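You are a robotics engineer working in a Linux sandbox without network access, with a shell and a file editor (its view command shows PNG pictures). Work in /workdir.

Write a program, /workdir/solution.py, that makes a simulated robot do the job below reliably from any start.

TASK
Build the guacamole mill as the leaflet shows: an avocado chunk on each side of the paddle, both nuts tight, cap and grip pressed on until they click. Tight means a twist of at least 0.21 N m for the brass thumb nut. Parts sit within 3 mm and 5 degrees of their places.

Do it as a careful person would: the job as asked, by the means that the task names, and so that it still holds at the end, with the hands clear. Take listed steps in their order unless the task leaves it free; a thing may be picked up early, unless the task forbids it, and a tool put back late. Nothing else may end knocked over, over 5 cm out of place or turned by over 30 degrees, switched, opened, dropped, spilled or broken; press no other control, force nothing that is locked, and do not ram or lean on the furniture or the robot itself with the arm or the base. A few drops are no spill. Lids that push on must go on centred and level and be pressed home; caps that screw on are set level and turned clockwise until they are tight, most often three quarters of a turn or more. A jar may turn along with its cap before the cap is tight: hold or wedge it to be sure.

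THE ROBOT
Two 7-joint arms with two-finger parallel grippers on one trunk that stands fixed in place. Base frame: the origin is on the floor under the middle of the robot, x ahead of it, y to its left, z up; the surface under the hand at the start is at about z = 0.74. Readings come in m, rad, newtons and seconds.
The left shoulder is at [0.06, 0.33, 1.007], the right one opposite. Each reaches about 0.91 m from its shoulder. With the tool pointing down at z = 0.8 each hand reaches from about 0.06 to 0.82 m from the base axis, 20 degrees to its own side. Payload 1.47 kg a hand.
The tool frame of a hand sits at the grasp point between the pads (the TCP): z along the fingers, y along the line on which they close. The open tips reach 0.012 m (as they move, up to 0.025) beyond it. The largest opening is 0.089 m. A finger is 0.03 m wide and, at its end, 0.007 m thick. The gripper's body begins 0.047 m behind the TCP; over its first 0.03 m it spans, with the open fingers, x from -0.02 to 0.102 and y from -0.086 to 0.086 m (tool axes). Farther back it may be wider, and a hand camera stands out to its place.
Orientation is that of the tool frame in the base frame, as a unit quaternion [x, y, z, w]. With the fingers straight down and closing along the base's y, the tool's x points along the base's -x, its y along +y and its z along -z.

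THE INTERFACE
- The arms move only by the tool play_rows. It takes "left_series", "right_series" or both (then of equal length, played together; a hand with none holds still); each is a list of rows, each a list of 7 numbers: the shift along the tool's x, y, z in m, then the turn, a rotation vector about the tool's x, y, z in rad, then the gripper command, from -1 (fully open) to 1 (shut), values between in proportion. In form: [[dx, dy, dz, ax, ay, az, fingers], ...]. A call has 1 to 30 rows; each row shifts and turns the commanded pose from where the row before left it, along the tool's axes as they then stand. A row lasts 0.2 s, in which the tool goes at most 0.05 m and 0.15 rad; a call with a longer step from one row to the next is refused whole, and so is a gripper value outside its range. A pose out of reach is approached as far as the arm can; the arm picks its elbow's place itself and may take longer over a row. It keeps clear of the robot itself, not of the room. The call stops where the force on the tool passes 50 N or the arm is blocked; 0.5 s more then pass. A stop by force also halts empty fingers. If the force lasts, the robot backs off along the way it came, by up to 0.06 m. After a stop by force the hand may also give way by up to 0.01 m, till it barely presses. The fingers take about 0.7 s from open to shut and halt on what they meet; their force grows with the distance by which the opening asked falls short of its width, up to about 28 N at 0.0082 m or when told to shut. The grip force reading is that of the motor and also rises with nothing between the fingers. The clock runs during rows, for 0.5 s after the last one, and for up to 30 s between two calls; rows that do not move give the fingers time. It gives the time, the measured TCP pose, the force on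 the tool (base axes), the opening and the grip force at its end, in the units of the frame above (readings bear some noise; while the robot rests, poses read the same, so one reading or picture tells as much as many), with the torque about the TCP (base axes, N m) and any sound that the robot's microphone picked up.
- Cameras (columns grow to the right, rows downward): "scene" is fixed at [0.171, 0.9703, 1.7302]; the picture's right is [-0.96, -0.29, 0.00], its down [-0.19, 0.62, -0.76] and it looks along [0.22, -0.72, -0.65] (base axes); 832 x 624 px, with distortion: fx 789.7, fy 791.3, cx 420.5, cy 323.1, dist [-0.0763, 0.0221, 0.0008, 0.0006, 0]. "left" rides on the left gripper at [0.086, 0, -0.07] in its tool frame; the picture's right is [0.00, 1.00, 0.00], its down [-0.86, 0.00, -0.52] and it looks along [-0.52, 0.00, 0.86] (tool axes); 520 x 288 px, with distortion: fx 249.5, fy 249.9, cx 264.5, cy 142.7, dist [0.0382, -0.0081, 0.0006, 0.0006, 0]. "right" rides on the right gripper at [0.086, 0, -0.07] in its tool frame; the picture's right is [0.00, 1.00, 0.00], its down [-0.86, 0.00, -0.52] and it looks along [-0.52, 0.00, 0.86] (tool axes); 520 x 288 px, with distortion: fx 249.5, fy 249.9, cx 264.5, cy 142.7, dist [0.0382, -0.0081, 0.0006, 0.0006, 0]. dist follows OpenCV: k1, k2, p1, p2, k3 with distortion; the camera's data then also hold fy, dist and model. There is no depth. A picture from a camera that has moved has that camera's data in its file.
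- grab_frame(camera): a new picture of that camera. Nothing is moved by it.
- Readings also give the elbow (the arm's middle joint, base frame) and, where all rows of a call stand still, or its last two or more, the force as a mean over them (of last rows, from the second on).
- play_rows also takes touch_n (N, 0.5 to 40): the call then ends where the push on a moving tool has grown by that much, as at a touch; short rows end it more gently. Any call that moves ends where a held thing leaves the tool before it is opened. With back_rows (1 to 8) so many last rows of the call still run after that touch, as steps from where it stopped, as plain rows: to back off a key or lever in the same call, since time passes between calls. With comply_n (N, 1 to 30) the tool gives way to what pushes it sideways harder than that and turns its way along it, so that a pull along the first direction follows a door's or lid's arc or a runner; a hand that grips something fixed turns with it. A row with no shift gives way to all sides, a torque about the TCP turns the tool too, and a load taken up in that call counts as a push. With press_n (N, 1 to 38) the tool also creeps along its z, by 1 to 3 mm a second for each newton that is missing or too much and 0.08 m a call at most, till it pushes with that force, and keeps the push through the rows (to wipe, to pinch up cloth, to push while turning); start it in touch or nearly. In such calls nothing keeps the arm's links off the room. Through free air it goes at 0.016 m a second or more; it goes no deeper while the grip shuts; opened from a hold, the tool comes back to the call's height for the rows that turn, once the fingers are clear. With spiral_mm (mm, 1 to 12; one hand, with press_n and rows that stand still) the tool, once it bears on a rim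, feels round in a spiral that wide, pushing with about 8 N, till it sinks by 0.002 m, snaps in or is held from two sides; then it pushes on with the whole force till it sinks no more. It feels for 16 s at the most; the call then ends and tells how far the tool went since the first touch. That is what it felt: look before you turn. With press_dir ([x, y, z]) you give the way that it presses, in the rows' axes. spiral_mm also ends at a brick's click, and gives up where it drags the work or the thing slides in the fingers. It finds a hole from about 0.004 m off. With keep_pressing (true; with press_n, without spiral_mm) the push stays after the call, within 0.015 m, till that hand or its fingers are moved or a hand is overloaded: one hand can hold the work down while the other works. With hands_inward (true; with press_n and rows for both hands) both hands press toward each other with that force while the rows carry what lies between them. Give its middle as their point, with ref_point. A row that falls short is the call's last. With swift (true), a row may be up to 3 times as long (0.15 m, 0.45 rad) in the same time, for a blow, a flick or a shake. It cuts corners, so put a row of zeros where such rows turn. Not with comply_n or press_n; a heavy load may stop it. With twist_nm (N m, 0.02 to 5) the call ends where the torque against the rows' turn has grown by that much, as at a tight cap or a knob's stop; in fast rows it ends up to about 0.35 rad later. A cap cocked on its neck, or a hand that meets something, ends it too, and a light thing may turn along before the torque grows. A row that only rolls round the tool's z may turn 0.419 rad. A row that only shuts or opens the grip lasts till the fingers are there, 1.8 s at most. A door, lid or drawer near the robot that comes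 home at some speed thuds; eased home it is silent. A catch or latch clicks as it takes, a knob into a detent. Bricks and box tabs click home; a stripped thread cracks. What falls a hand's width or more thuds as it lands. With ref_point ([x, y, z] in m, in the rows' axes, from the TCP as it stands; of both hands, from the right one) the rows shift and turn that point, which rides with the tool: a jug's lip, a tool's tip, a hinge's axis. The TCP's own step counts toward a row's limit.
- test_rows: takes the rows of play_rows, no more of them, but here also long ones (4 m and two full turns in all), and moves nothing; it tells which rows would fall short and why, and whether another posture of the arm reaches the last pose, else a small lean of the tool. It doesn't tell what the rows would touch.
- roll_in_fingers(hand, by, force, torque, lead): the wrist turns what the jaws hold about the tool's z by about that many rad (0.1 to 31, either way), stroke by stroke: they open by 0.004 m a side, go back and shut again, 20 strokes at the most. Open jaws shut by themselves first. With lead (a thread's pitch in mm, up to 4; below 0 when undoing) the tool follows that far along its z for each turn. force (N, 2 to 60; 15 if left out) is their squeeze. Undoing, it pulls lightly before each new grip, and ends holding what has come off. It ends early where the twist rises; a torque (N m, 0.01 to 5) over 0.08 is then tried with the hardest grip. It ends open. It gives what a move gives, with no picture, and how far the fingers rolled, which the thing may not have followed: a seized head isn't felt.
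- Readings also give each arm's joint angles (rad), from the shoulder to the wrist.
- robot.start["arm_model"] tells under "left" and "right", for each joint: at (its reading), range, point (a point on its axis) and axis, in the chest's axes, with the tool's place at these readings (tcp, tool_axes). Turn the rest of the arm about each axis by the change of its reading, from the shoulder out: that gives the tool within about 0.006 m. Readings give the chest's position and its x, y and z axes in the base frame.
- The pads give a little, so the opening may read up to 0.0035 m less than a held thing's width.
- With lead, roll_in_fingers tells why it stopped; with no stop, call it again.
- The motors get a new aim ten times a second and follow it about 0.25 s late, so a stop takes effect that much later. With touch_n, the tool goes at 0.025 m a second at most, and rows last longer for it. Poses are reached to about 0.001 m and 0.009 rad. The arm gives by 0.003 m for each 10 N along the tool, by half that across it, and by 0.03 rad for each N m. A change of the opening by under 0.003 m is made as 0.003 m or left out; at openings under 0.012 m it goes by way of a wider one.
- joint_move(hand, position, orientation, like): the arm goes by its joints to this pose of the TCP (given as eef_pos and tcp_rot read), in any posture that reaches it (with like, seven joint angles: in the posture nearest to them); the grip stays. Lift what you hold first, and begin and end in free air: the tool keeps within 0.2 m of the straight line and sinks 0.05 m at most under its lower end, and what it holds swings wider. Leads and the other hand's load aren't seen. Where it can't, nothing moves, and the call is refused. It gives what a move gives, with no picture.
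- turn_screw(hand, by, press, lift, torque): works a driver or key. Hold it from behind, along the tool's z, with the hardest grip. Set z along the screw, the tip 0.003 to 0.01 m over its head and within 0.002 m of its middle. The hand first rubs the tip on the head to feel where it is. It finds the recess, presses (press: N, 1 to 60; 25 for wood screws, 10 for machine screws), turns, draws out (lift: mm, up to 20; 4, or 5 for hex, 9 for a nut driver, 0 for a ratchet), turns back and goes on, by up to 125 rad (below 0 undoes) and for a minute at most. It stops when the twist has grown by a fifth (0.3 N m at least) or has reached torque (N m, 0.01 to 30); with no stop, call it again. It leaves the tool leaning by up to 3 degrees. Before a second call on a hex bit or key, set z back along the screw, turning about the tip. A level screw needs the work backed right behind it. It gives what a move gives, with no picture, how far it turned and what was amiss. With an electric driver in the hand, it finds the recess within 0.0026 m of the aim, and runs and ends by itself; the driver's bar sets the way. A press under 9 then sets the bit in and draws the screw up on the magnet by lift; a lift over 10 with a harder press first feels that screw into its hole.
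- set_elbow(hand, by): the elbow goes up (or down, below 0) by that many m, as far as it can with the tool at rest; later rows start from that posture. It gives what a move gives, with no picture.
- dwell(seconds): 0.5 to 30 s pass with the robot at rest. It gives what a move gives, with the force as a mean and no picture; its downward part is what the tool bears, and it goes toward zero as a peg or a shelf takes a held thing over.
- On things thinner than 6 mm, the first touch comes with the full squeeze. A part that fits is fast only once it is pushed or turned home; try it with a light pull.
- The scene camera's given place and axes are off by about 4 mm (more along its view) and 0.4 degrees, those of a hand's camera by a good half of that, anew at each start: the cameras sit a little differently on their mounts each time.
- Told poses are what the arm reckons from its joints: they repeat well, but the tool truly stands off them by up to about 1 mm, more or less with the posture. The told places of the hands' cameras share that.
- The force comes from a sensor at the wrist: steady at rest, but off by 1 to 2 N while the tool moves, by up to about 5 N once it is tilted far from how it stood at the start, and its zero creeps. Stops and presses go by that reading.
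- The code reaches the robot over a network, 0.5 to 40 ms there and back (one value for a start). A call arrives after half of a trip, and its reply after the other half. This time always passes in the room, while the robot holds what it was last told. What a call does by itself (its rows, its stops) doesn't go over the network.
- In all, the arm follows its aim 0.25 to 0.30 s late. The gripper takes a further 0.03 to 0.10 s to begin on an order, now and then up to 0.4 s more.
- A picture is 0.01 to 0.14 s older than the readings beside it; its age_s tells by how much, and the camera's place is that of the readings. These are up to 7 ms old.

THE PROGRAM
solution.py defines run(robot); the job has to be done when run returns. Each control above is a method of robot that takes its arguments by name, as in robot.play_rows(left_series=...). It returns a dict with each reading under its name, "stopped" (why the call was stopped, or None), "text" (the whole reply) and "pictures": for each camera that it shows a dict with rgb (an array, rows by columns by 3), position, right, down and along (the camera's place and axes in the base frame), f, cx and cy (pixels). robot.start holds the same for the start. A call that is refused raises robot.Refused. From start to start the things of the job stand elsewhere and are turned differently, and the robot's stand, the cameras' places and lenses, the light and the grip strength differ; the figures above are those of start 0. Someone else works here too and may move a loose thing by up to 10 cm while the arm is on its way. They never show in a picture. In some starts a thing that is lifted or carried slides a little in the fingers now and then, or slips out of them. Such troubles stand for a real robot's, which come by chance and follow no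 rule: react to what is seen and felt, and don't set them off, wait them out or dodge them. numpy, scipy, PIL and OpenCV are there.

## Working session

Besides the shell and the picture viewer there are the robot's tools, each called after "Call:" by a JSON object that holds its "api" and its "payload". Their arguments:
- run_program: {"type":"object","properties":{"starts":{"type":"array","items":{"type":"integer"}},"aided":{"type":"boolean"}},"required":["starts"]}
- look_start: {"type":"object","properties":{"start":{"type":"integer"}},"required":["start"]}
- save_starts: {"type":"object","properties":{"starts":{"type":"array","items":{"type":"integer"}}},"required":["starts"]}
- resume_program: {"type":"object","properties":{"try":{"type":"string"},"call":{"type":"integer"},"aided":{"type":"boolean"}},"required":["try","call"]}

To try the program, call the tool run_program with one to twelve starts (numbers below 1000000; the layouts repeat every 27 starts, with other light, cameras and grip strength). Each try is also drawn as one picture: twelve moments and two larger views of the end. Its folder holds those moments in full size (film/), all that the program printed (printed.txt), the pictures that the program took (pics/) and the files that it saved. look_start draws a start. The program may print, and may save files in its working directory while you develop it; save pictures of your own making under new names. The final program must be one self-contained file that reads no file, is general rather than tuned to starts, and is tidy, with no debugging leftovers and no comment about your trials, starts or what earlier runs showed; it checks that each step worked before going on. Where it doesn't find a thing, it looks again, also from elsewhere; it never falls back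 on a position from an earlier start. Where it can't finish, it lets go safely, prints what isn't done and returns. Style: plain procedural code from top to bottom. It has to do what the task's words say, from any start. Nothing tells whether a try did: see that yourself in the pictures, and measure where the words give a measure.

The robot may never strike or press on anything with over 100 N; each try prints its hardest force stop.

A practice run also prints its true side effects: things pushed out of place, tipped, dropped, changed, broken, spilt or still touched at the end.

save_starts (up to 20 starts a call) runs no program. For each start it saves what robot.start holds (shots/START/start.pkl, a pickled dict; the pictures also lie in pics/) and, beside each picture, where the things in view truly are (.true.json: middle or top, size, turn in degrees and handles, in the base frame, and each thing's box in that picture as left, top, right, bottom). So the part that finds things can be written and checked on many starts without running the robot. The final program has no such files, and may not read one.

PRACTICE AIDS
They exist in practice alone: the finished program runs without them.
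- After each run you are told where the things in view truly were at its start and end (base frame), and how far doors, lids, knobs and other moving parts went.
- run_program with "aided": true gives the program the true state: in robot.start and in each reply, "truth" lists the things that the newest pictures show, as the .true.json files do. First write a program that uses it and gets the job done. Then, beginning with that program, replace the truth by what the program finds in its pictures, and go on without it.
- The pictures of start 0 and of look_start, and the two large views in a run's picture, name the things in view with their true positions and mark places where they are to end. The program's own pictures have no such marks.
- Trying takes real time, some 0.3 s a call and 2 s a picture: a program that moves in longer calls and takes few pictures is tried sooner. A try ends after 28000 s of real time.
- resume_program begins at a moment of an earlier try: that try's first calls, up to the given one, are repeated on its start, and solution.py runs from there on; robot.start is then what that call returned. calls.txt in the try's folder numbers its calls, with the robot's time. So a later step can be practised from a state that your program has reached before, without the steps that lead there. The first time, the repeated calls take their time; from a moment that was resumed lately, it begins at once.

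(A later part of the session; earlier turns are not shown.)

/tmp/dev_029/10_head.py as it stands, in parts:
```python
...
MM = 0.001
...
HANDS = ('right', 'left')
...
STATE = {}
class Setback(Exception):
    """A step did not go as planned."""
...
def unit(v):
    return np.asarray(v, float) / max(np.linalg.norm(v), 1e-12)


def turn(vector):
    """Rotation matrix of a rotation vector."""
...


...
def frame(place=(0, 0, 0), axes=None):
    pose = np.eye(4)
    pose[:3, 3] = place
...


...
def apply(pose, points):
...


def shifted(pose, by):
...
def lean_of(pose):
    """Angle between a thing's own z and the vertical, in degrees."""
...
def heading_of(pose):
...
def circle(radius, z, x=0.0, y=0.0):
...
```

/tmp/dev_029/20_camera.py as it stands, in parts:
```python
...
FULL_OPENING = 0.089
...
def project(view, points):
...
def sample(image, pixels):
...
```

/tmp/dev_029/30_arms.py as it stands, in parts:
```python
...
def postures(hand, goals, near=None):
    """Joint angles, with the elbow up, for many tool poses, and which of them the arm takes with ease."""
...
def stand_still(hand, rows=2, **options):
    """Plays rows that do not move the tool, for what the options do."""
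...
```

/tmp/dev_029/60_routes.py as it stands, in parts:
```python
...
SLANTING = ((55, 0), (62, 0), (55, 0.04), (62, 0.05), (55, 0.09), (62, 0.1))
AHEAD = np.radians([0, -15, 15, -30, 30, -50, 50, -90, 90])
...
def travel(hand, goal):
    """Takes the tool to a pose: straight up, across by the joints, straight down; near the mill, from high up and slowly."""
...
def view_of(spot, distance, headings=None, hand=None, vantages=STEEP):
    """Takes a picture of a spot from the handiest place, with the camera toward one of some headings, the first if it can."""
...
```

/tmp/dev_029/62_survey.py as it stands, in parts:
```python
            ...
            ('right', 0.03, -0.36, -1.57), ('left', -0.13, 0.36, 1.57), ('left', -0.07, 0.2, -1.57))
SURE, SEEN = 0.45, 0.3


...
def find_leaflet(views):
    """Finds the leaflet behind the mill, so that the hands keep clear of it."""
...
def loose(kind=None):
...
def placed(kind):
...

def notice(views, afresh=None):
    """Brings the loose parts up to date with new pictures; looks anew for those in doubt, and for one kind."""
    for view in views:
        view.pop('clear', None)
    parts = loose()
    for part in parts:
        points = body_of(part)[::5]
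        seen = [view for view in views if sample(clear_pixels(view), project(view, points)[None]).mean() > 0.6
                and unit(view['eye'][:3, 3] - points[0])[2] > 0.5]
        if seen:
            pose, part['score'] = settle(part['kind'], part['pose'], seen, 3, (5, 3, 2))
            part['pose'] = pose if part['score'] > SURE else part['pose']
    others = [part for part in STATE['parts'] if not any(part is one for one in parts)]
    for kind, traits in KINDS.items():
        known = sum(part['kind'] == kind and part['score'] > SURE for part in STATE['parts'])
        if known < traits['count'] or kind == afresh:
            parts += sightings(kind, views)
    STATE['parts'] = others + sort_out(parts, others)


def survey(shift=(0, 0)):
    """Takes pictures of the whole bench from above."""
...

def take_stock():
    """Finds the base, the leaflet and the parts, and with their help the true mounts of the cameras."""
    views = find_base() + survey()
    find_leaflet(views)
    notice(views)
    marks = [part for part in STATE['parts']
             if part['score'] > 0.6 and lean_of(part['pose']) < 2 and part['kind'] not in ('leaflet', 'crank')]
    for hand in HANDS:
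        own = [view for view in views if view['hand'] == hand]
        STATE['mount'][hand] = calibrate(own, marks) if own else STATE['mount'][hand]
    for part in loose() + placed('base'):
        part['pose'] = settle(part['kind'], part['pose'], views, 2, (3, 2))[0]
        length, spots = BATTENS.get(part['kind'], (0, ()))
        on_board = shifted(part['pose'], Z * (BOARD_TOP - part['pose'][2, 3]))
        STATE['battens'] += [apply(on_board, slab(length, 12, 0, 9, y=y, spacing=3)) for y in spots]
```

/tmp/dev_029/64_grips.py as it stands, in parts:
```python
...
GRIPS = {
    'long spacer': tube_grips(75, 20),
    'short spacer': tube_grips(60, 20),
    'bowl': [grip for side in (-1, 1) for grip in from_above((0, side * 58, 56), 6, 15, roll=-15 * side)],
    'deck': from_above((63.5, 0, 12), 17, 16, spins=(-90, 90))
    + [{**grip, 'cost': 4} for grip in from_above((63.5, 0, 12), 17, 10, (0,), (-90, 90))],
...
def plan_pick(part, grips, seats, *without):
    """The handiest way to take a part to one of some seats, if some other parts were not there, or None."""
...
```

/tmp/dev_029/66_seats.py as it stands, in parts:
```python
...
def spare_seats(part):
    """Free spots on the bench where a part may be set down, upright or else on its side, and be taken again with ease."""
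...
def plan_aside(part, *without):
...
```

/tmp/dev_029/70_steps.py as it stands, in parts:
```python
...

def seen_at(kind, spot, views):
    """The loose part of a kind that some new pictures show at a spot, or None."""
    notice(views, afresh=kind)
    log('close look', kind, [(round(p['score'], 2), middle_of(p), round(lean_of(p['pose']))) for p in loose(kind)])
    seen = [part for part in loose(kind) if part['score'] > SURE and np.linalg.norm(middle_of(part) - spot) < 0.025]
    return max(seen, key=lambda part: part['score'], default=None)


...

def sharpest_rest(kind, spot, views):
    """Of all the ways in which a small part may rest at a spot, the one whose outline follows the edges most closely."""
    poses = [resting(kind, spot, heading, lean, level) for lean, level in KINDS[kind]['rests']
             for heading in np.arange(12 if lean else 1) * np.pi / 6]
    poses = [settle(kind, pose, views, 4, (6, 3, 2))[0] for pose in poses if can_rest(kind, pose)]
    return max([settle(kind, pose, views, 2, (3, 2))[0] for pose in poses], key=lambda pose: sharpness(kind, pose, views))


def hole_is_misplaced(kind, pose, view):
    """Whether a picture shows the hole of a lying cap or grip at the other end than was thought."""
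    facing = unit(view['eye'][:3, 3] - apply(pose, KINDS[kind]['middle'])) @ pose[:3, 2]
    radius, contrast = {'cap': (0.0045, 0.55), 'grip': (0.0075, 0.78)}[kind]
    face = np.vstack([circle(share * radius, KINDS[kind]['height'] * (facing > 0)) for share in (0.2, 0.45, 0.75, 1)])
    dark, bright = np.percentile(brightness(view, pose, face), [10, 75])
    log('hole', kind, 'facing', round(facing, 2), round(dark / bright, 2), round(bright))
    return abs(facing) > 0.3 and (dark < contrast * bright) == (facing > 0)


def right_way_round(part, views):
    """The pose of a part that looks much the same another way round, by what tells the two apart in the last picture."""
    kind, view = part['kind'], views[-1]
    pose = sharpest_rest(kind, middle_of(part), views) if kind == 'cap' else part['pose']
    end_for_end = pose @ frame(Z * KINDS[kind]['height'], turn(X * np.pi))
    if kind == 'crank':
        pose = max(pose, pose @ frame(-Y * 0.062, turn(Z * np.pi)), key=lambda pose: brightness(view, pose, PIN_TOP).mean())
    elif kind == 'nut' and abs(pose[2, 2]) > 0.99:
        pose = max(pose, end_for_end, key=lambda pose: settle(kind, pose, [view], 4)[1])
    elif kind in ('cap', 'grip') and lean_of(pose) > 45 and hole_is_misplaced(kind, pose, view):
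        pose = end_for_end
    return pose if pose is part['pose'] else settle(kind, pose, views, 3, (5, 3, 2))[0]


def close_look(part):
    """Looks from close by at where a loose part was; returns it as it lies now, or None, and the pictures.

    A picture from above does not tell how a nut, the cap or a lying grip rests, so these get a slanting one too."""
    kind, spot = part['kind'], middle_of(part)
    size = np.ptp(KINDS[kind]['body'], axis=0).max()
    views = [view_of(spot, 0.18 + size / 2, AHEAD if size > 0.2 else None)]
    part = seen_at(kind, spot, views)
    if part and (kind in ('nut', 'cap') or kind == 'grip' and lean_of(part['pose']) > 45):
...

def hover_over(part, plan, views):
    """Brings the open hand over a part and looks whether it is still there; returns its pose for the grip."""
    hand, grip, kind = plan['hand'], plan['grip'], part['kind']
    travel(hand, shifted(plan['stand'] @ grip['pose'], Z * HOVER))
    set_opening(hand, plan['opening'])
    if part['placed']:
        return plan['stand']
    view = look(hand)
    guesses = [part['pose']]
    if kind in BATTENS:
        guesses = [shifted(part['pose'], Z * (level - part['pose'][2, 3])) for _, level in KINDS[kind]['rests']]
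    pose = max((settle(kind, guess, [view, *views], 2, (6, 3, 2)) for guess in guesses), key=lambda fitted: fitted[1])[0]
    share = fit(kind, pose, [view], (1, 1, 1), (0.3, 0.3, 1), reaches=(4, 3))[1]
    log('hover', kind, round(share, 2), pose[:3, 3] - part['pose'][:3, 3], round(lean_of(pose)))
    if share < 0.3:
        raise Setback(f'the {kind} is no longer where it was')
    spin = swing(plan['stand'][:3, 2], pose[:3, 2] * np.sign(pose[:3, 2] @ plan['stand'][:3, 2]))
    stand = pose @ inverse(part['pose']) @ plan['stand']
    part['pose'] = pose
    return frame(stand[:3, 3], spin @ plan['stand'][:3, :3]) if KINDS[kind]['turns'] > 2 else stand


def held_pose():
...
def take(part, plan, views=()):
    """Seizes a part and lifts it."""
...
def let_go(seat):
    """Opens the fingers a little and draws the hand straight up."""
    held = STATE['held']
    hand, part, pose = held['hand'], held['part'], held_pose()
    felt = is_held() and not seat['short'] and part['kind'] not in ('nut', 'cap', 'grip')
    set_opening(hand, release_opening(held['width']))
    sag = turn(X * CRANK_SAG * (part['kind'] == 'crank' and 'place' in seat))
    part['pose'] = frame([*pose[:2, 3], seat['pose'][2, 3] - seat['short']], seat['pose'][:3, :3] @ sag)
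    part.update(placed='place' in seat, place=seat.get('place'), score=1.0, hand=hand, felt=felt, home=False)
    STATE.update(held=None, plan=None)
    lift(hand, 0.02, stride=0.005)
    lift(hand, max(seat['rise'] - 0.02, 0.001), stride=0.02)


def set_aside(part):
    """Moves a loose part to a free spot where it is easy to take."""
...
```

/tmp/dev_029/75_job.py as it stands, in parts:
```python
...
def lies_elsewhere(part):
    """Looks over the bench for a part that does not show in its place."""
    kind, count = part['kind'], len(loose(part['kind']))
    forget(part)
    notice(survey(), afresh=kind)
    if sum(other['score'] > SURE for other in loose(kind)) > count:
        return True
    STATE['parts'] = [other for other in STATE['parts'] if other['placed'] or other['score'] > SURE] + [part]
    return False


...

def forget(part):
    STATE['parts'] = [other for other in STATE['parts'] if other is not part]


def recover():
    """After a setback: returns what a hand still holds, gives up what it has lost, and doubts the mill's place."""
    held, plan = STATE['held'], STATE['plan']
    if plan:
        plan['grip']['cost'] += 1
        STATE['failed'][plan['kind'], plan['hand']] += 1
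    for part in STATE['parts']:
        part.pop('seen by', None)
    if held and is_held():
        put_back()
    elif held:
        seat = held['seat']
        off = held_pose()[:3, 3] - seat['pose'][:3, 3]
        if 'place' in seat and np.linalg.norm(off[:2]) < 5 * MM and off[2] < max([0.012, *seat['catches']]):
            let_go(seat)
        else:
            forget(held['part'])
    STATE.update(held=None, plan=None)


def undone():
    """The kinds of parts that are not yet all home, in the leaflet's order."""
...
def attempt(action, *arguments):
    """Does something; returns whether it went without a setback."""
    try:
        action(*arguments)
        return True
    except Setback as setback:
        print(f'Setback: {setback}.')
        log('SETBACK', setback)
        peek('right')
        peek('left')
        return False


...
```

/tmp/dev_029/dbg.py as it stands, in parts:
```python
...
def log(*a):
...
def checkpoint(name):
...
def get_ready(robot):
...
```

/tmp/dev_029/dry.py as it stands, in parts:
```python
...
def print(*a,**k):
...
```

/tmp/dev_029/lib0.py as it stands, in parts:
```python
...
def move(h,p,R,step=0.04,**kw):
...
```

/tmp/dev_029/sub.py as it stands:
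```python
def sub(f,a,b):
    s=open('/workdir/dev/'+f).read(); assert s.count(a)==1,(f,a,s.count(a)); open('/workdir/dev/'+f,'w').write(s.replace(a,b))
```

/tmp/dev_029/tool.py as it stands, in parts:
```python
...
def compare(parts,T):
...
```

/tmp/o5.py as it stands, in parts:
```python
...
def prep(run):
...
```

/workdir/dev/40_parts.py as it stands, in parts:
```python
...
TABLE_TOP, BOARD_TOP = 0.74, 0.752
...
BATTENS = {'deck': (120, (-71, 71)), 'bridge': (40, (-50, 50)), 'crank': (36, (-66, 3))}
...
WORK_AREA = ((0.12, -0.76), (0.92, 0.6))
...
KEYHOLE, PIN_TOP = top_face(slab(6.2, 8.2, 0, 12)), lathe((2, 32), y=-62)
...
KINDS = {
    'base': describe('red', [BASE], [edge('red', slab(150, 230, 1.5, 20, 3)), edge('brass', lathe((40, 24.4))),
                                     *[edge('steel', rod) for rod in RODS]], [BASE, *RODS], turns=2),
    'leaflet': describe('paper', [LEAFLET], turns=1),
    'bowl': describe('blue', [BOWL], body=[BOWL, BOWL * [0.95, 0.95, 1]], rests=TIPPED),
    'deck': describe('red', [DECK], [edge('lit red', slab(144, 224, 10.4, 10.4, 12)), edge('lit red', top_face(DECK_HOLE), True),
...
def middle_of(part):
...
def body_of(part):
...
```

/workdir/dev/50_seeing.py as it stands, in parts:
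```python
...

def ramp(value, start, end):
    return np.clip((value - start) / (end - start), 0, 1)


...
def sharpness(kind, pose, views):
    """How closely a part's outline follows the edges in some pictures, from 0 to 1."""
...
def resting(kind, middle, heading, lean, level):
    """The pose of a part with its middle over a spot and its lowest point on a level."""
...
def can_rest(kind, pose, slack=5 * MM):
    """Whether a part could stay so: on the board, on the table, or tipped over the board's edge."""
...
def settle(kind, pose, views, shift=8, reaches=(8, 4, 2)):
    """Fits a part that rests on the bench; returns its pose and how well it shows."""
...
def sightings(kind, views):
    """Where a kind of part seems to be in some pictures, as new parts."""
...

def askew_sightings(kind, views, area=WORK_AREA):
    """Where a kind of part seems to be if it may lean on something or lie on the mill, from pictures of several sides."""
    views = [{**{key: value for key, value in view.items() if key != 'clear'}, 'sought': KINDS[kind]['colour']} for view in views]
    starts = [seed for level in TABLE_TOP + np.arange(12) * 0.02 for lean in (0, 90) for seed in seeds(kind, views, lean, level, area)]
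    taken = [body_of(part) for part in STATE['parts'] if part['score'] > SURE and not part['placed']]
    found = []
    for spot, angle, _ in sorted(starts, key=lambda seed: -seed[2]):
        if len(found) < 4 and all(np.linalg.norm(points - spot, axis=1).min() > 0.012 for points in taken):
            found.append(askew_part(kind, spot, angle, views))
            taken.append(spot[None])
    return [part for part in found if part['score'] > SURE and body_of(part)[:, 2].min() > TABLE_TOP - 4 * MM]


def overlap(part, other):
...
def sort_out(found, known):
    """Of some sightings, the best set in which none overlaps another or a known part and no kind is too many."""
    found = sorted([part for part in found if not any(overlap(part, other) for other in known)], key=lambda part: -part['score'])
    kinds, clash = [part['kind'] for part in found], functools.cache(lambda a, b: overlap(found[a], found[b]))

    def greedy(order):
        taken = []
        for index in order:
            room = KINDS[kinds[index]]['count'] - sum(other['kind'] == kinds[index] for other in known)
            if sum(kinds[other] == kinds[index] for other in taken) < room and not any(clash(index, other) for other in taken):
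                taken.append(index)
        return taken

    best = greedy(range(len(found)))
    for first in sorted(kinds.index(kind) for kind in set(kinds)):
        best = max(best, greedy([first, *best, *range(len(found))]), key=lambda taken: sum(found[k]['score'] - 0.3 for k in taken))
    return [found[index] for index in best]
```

```bash
cd /workdir; python3 - <<'E'
exec(open('/workdir/dev/sub.py').read())
sub('50_seeing.py','''def askew_sightings(kind, views, area=WORK_AREA):
    """Where a kind of part seems to be if it may lean on something or lie on the mill, from pictures of several sides."""
    views = [{**{key: value for key, value in view.items() if key != 'clear'}, 'sought': KINDS[kind]['colour']} for view in views]
    starts''','''def askew_sightings(kind, views, near=None, reach=0.0):
    """Where a kind of part seems to be, in any pose, in pictures from several sides: on the bench, or near a spot on anything."""
    area = WORK_AREA
    if near is not None:
        area = near[:2] + np.outer([-1, 1], [1, 1]) * (reach + np.ptp(KINDS[kind]['body'], axis=0).max() / 2)
        views = [{**{key: view[key] for key in view if key != 'clear'}, 'sought': KINDS[kind]['colour']} for view in views]
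    starts''')
sub('50_seeing.py','''    return [part for part in found if part['score'] > SURE and body_of(part)[:, 2].min() > TABLE_TOP - 4 * MM]
''','''    return [part for part in found if part['score'] > SURE and body_of(part)[:, 2].min() > TABLE_TOP - 4 * MM
            and (near is None or np.linalg.norm(middle_of(part) - near) < reach)]
''')
sub('50_seeing.py','''    found = sorted([part for part in found if not any(overlap(part, other) for other in known)], key=lambda part: -part['score'])
''','''    found = [part for part in found
             if not any(overlap(part, other) for other in known if other['kind'] == part['kind'] or not part.get('askew'))]
    found.sort(key=lambda part: -part['score'])
''')
sub('62_survey.py','''SURE, SEEN = 0.45, 0.3
''','')
sub('50_seeing.py','''def ramp(value''','''# Scores from which a part counts as seen, as found, and as found in just that pose.
SEEN, SURE, PLAIN = 0.3, 0.45, 0.7


def ramp(value''')
sub('62_survey.py','''def notice(views, afresh=None):''','''def forget(part):
    STATE['parts'] = [other for other in STATE['parts'] if other is not part]


def is_missing(kind):
    return len(placed(kind)) + sum(part['score'] > SURE for part in loose(kind)) < KINDS[kind]['count']


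def take_in(found):
    """Keeps the best set of the loose parts and some new sightings."""
    parts = loose()
    others = [part for part in STATE['parts'] if not any(part is one for one in parts)]
    STATE['parts'] = others + sort_out(parts + found, others)


def notice(views, afresh=None):''')
sub('62_survey.py','''    parts = loose()
    for part in parts:
        points = body''','''    for part in loose():
        points = body''')
sub('62_survey.py','''    others = [part for part in STATE['parts'] if not any(part is one for one in parts)]
    for kind, traits in KINDS.items():
        known = sum(part['kind'] == kind and part['score'] > SURE for part in STATE['parts'])
        if known < traits['count'] or kind == afresh:
            parts += sightings(kind, views)
    STATE['parts'] = others + sort_out(parts, others)
''','''    take_in([part for kind in KINDS if is_missing(kind) or kind == afresh for part in sightings(kind, views)])
''')
sub('62_survey.py','''def take_stock():''','''def search(kind, shift=(0, 0)):
    """Looks over the whole bench for a kind of part; for one that stays missing, also in any pose and on the mill."""
    views = survey(shift)
    notice(views, afresh=kind)
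    if is_missing(kind):
        take_in(askew_sightings(kind, views))
    if is_missing(kind):
        top = apply((placed('deck') or placed('base'))[0]['pose'], Z * 0.02)
        views = [view_of(top, 0.27, AHEAD)] + [view_of(top, 0.27, AHEAD + side, vantages=SLANTING) for side in (-1.6, 1.6)]
        take_in(askew_sightings(kind, views, top, 0.2))
    log('search', kind, [(round(p['score'], 2), middle_of(p), round(lean_of(p['pose'])), p.get('askew')) for p in loose(kind)])


def take_stock():''')
sub('75_job.py','''def forget(part):
    STATE['parts'] = [other for other in STATE['parts'] if other is not part]


''','')
sub('75_job.py','''    notice(survey(), afresh=kind)
''','''    search(kind)
''')
sub('75_job.py','''        else:
            forget(held['part'])
    STATE.update(held=None, plan=None)
''','''        else:
            STATE.update(held=None, plan=None)
            forget(held['part'])
            search(held['part']['kind'])
    STATE.update(held=None, plan=None)
''')
s=open('dev/70_steps.py').read()
a=s.index('def seen_at'); b=s.index('def hover_over')
new='''def sharpest_rest(kind, spot, views):
    """Of all the ways in which a small part may rest at a spot, the one whose outline follows the edges most closely."""
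    poses = [resting(kind, spot, heading, lean, level) for lean, level in KINDS[kind]['rests']
             for heading in np.arange(12 if lean else 1) * np.pi / 6]
    poses = [settle(kind, pose, views, 4, (6, 3, 2))[0] for pose in poses if can_rest(kind, pose)]
    return max([settle(kind, pose, views, 2, (3, 2))[0] for pose in poses], key=lambda pose: sharpness(kind, pose, views))


def seen_at(kind, spot, views):
    """The loose part of a kind that some new pictures show at rest at a spot, or None."""
    notice(views, afresh=kind)
    log('close look', kind, [(round(p['score'], 2), middle_of(p), round(lean_of(p['pose']))) for p in loose(kind)])
    seen = [part for part in loose(kind) if part['score'] > SURE and np.linalg.norm(middle_of(part) - spot) < 0.025]
    part = max(seen, key=lambda part: part['score'], default=None)
    if part and kind == 'cap':
        part['pose'] = sharpest_rest(kind, middle_of(part), views)
    return part


def rather_askew(kind, spot, views, part):
    """In place of the part seen at rest at a spot, if any: one that leans or lies on something, if that shows much better."""
    to_beat = sharpness(kind, part['pose'], views) + 0.15 if part else 0
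    log('to beat', round(to_beat, 2))
    if to_beat < PLAIN:
        forget(part)
        found = [other for other in askew_sightings(kind, views, spot, 0.04) if sharpness(kind, other['pose'], views) > to_beat]
        part = max(found, key=lambda other: other['score'], default=part)
        log('askew', [(round(p['score'], 2), round(sharpness(kind, p['pose'], views), 2), middle_of(p), round(lean_of(p['pose']))) for p in found])
        take_in([part] if part else [])
    return part if any(part is other for other in loose(kind)) else None


def brightness(view, pose, points):
    return sample(view['image'].mean(2), project(view, apply(pose, points))[None])


def hole_is_misplaced(kind, pose, view):
    """Whether a picture shows the hole of a lying cap or grip at the other end than was thought."""
    facing = unit(view['eye'][:3, 3] - apply(pose, KINDS[kind]['middle'])) @ pose[:3, 2]
    radius, contrast = {'cap': (0.0045, 0.55), 'grip': (0.0075, 0.78)}[kind]
    face = np.vstack([circle(share * radius, KINDS[kind]['height'] * (facing > 0)) for share in (0.2, 0.45, 0.75, 1)])
    dark, bright = np.percentile(brightness(view, pose, face), [10, 75])
    log('hole', kind, 'facing', round(facing, 2), round(dark / bright, 2), round(bright))
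    return abs(facing) > 0.3 and (dark < contrast * bright) == (facing > 0)


def right_way_round(part, views):
    """The pose of a part that looks much the same another way round, by what tells the two apart from one end."""
    kind, pose = part['kind'], part['pose']
    view = max(views, key=lambda view: abs(view['eye'][:3, 2] @ pose[:3, 2])) if kind != 'nut' else views[-1]
    end_for_end = pose @ frame(Z * KINDS[kind]['height'], turn(X * np.pi))
    if kind == 'crank':
        pose = max(pose, pose @ frame(-Y * 0.062, turn(Z * np.pi)), key=lambda pose: brightness(view, pose, PIN_TOP).mean())
    elif kind == 'nut' and abs(pose[2, 2]) > 0.99:
        pose = max(pose, end_for_end, key=lambda pose: settle(kind, pose, [view], 4)[1])
    elif kind in ('cap', 'grip') and lean_of(pose) > 20 and hole_is_misplaced(kind, pose, view):
        pose = end_for_end
    return pose if pose is part['pose'] else settle(kind, pose, views, 3, (5, 3, 2))[0]


def slanting_headings(part):
    """From where to look at a part at a slant: at a nut from its side, at a lying cap or grip from one end."""
    pose = part['pose']
    turns = np.arange(90, 450, 30) if part['kind'] == 'nut' else np.add.outer([0, -15, 15, -30, 30], [0, 180]).ravel()
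    small = part['kind'] in ('nut', 'cap', 'grip') and lean_of(pose) > 4
    return np.arctan2(pose[1, 2], pose[0, 2]) + np.radians(turns) if small else None


def close_look(part):
    """Looks from close by at where a loose part was; returns it as it lies now, or None, and the pictures.

    A picture from above does not tell how a small or a doubtful part rests, so these get a slanting one too."""
    kind, spot = part['kind'], middle_of(part)
    size = np.ptp(KINDS[kind]['body'], axis=0).max()
    views = [view_of(spot, 0.18 + size / 2, AHEAD if size > 0.2 else None)]
    if part.get('askew'):
        forget(part)
    seen = seen_at(kind, spot, views)
    troubled = part.get('askew') or any(STATE['failed'][kind, hand] for hand in HANDS)
    if (troubled or seen['score'] < PLAIN or size < 0.04) if seen else is_missing(kind):
        spot = middle_of(seen or part)
        views.append(view_of(spot, 0.165 + size / 2, slanting_headings(seen or part), vantages=SLANTING))
        seen = rather_askew(kind, spot, views, seen_at(kind, spot, views))
    if seen:
        seen['pose'] = right_way_round(seen, views)
        log('way round', kind, middle_of(seen), round(lean_of(seen['pose'])), seen['pose'][:3, 2], round(np.degrees(heading_of(seen['pose']))), seen.get('askew'))
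    return seen, views


def find(kind, choice=0):
    """Finds a loose part of a kind, a fallen one first, if need be by a search; returns it and some pictures."""
    for shift in (None, (0, 0), (0.06, 0.07), (-0.04, -0.08)):
        if shift:
            search(kind, shift)
        for _ in range(3):
            known = [part for part in loose(kind) if part['score'] > SURE]
            known.sort(key=lambda part: -1 if part.get('askew') else lean_of(part['pose']))
            part, views = close_look(known[choice % len(known)]) if known else (None, [])
            if part:
                return part, views
    raise Setback(f'no {kind} is to be seen')


'''
open('dev/70_steps.py','w').write(s[:a]+new+s[b:])
sub('70_steps.py','''hand=hand, felt=felt, home=False)''','''hand=hand, felt=felt, home=False, askew=False)''')
E
grep -n "is_missing\|held" dev/62_survey.py
```

```text
50:    held = STATE['held'] and STATE['held']['part']
51:    return [part for part in STATE['parts'] if not part['placed'] and part is not held and kind in (None, part['kind'])]
62:def is_missing(kind):
84:    take_in([part for kind in KINDS if is_missing(kind) or kind == afresh for part in sightings(kind, views)])
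103:    if is_missing(kind):
105:    if is_missing(kind):
```

```bash
cd /workdir; python3 - <<'E'
exec(open('/workdir/dev/sub.py').read())
sub('70_steps.py','''home=False, askew=False)''','''home=False)''')
sub('70_steps.py','''    if kind in BATTENS:
        guesses''','''    if kind in BATTENS and not part.get('askew'):
        guesses''')
sub('75_job.py','''    except Setback as setback:
        print(f'Setback: {setback}.')
        log('SETBACK', setback)''','''    except (Setback, ValueError, cv2.error) as setback:
        print(f'Setback: {setback}.')
        log('SETBACK', setback, '' if isinstance(setback, Setback) else _tb.format_exc())''')
E
for d in runs/029_* runs/024_* runs/023_*; do echo "$d $(grep -m1 '=====' $d/log.txt) | $(grep '=====' $d/log.txt | tail -1)"; done; ls -la --time-style=full-iso runs/029_start56 | head -8
```

```text
runs/029_start56   98.3 ===== surveyed checkpoint 46 real 82411 |   98.3 ===== surveyed checkpoint 46 real 82411
runs/029_start58  116.1 ===== surveyed checkpoint 50 real 82395 |  116.1 ===== surveyed checkpoint 50 real 82395
runs/029_start62   99.3 ===== surveyed checkpoint 43 real 82433 |   99.3 ===== surveyed checkpoint 43 real 82433
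runs/029_start67   97.9 ===== surveyed checkpoint 47 real 82367 |   97.9 ===== surveyed checkpoint 47 real 82367
runs/029_start69  116.0 ===== surveyed checkpoint 47 real 82383 |  116.0 ===== surveyed checkpoint 47 real 82383
runs/029_start71  102.9 ===== surveyed checkpoint 48 real 82443 |  102.9 ===== surveyed checkpoint 48 real 82443
runs/029_start74  101.2 ===== surveyed checkpoint 45 real 82407 |  101.2 ===== surveyed checkpoint 45 real 82407
runs/029_start75   86.9 ===== surveyed checkpoint 40 real 82382 |   86.9 ===== surveyed checkpoint 40 real 82382
runs/029_start76   90.1 ===== surveyed checkpoint 39 real 82424 |   90.1 ===== surveyed checkpoint 39 real 82424
runs/029_start77   91.0 ===== surveyed checkpoint 42 real 82348 |   91.0 ===== surveyed checkpoint 42 real 82348
runs/029_start78   97.9 ===== surveyed checkpoint 45 real 82390 |   97.9 ===== surveyed checkpoint 45 real 82390
runs/029_start79  111.1 ===== surveyed checkpoint 50 real 82454 |  111.1 ===== surveyed checkpoint 50 real 82454
runs/024_start107   28.9 ===== look checkpoint 17 real 64743 |  105.8 ===== nut checkpoint 56 real 64888
runs/024_start81   34.8 ===== look checkpoint 18 real 64749 |   55.2 ===== nut checkpoint 25 real 64780
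runs/024_start82   31.6 ===== look checkpoint 17 real 64788 |   51.3 ===== nut checkpoint 24 real 64820
runs/024_start86   30.3 ===== look checkpoint 16 real 64794 |   54.5 ===== nut checkpoint 25 real 64834
runs/024_start88   32.9 ===== look checkpoint 18 real 64748 |   52.0 ===== nut checkpoint 25 real 64779
runs/024_start92   32.1 ===== look checkpoint 18 real 64796 |   53.1 ===== nut checkpoint 25 real 64830
runs/024_start95   33.8 ===== look checkpoint 17 real 64790 |  105.0 ===== nut checkpoint 57 real 64929
runs/024_start97   29.4 ===== look checkpoint 16 real 64742 |   56.7 ===== nut checkpoint 25 real 64785
runs/023_start57   29.8 ===== long spacer checkpoint 17 real 59458 |  746.3 ===== short spacer checkpoint 527 real 60709
runs/023_start65   31.8 ===== long spacer checkpoint 18 real 59461 | 1603.9 ===== grip checkpoint 883 real 62791
runs/023_start68   36.6 ===== long spacer checkpoint 18 real 59464 | 1307.8 ===== nut checkpoint 768 real 62130
runs/023_start72   33.8 ===== long spacer checkpoint 18 real 59461 |  249.0 ===== long spacer checkpoint 55 real 59864
total 9112
drwxr-xr-x  4 agent agent    4096 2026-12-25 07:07:03.892225406 +0000 .
drwxr-xr-x 83 agent agent    4096 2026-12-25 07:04:16.576217407 +0000 ..
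-rw-r--r--  1 agent agent     941 1970-01-01 00:00:00.000000000 +0000 calls.txt
-rw-r--r--  1 agent agent  110470 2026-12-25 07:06:51.270735870 +0000 ck046.pkl
drwxr-xr-x  2 agent agent    4096 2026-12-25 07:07:03.880225405 +0000 film
-rw-r--r--  1 agent agent 1403731 1970-01-01 00:00:00.000000000 +0000 film.png
-rw-r--r--  1 agent agent    5500 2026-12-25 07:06:51.270735870 +0000 log.txt
```

```bash
cd /workdir; cat dev/x_survey.py; cat > dev/x_drop.py <<'E'

def drop_test(kind, rng):
    part, views = find(kind)
    plan = plan_pick(part, GRIPS[kind], spare_seats(part)) or plan_aside(part)
    if not plan:
        raise Setback('no plan for the test')
    take(part, plan, views)
    hand = plan['hand']
    start, mill = held_pose()[:3, 3], placed('base')[0]['pose'][:3, 3]
    share = rng.uniform(0.1, 1.0)
    for share in (share, share * 0.7, share * 0.4, 0.05):
        at = start + share * (mill - start)
        at[2] = 0.752 + (0.23 if share > 0.45 else rng.uniform(0.08, 0.23))
        goal = shifted(STATE['aim'][hand], at - start)
        if postures(hand, [goal])[1][0]:
            break
    travel(hand, goal)
    log('DROP', kind, held_pose()[:3, 3], round(share, 2))
    STATE['fingers'][hand] = float(1 - 2 * (plan['grip']['width'] + 0.02) / FULL_OPENING)
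    move(hand, shifted(STATE['aim'][hand], unit((mill - start) * [1, 1, 0]) * 0.04), stride=0.012)
    STATE['held']['seat'] = {**STATE['held']['seat'], 'pose': frame()}
    stand_still(hand, 5)
    before = loose(kind)
    STATE.update(held=None, plan=None); forget(part); search(kind)
    new = [p for p in loose(kind) if p['score'] > SURE and all(np.linalg.norm(middle_of(p) - middle_of(q)) > 0.01 for q in before)]
    log(checkpoint('fallen ' + kind))
    if not new:
        raise Setback('FALLEN NOT FOUND')
    set_aside(new[0])
    log('RECOVERED', kind)


def run(robot):
    get_ready(robot)
    rng = np.random.default_rng(int(robot.start['pictures']['left']['f'] * 1000))
    try:
        take_stock()
        for kind in ('cap', 'grip'):
            attempt(find, kind)
        log(checkpoint('surveyed'))
        kinds = ['paddle', 'chunk', 'short spacer', 'nut', 'cap', 'grip', 'crank', 'bridge']
        if rng.random() < 0.45 or any(middle_of(p)[0] > STATE['bench'][0, 3] + 0.1 for p in loose('long spacer')):
            fails = 0
            while undone()[0] != 'paddle' and fails < 4:
                log(checkpoint(undone()[0]))
                if STATE['held'] or not attempt(advance, undone()[0], 0):
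                    fails += 1
                    attempt(recover)
        else:
            kinds += ['long spacer', 'bowl', 'hopper', 'sieve', 'deck', 'paddle', 'chunk']
        kinds = [p['kind'] for p in loose() if p.get('askew')] + list(rng.permutation(kinds))
        for kind in kinds:
            if STATE['readings']['time'] > 900:
                break
            log(checkpoint('test ' + kind))
            if not is_missing(kind) and not attempt(drop_test, str(kind), rng):
                attempt(recover)
                STATE['failed'].clear()
    except _Enough:
        pass
E
cat > /tmp/p4.py <<'E'
exec(open('/tmp/o5.py').read().split("if __name__")[0])
import time
log=print
V,T=prep('029_start58'); find_leaflet(V); notice(V); print(compare(STATE['parts'],T))
t=time.time(); p=[p for p in loose('paddle')][0]; forget(p); print([(round(q['score'],2),middle_of(q)-middle_of(p),lean_of(q['pose'])) for q in askew_sightings('paddle',V)],time.time()-t)
for r in ('029_start75','029_start76','029_start78'):
    V,T=prep(r); find_leaflet(V); notice(V); print(compare(STATE['parts'],T),[p['score'] for p in loose('hopper')])
V=[at('029_start75',n) for n in (32,40)]
t=time.time(); p=loose('grip')[0]; q=rather_askew('grip',middle_of(p),V,p); print(middle_of(q),q['pose'][:3,2],time.time()-t); print(right_way_round(q,V)[:3,2])
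E
python3 /tmp/p4.py; dev/build.sh dev/dbg.py dev/x_drop.py
```

```text
def run(robot):
    get_ready(robot)
    take_stock()
    for part in list(loose()):
        if part['kind'] in ('nut', 'cap', 'grip'):
            attempt(close_look, part)
    log(checkpoint('surveyed'))
    print({k: sum(p['kind'] == k for p in STATE['parts']) - KINDS[k]['count'] for k in PLACES if sum(p['kind'] == k and p['score'] > SURE for p in STATE['parts']) != KINDS[k]['count']})
 ?leaflet(1.00,[ 0.747 -0.034  0.871],L0) long spacer(0.71 e[ 3  0 -5] L90/85)
[(np.float64(0.73), array([-0.    , -0.0002,  0.0016]), np.float64(0.5271242752545763)), (np.float64(0.73), array([-0.    , -0.0001,  0.0012]), np.float64(0.25418275686808744)), (np.float64(0.73), array([-0.    , -0.0003,  0.0019]), np.float64(0.6138248061483749))] 15.604101419448853
 ?leaflet(1.00,[ 0.771 -0.001  0.871],L0) ?cap(0.83,[ 0.325 -0.024  0.761],L0) ?grip(0.69,[ 0.276 -0.022  0.758],L0) [np.float64(0.6696348007276056)]
 ?leaflet(1.00,[ 0.773 -0.122  0.871],L0) crank(0.82 e[ 0  1 -9] L0/0) cap(0.73 e[1 1 0] L0/90) ?grip(0.69,[ 0.316 -0.297  0.753],L90) [np.float64(0.754006070717189)]
 ?leaflet(1.00,[ 0.713 -0.06   0.871],L0) ?grip(0.91,[ 0.324 -0.153  0.769],L0) ?cap(0.87,[ 0.286 -0.188  0.761],L0) crank(0.72 e[-1  1 -9] L0/0) [np.float64(0.6910772948846038)]
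to beat 0.33
askew [(np.float64(0.74), np.float64(0.57), array([ 0.275 , -0.0238,  0.7572]), 57), (np.float64(0.72), np.float64(0.55), array([ 0.2748, -0.0242,  0.7564]), 130), (np.float64(0.73), np.float64(0.55), array([ 0.275 , -0.0236,  0.7575]), 57), (np.float64(0.59), np.float64(0.36), array([ 0.2763, -0.0234,  0.7656]), 140)]
[ 0.275  -0.0238  0.7572] [0.8257 0.1526 0.5431] 1.0521538257598877
hole grip facing 0.89 0.97 45
[0.8257 0.1526 0.5431]
2248 solution.py
```

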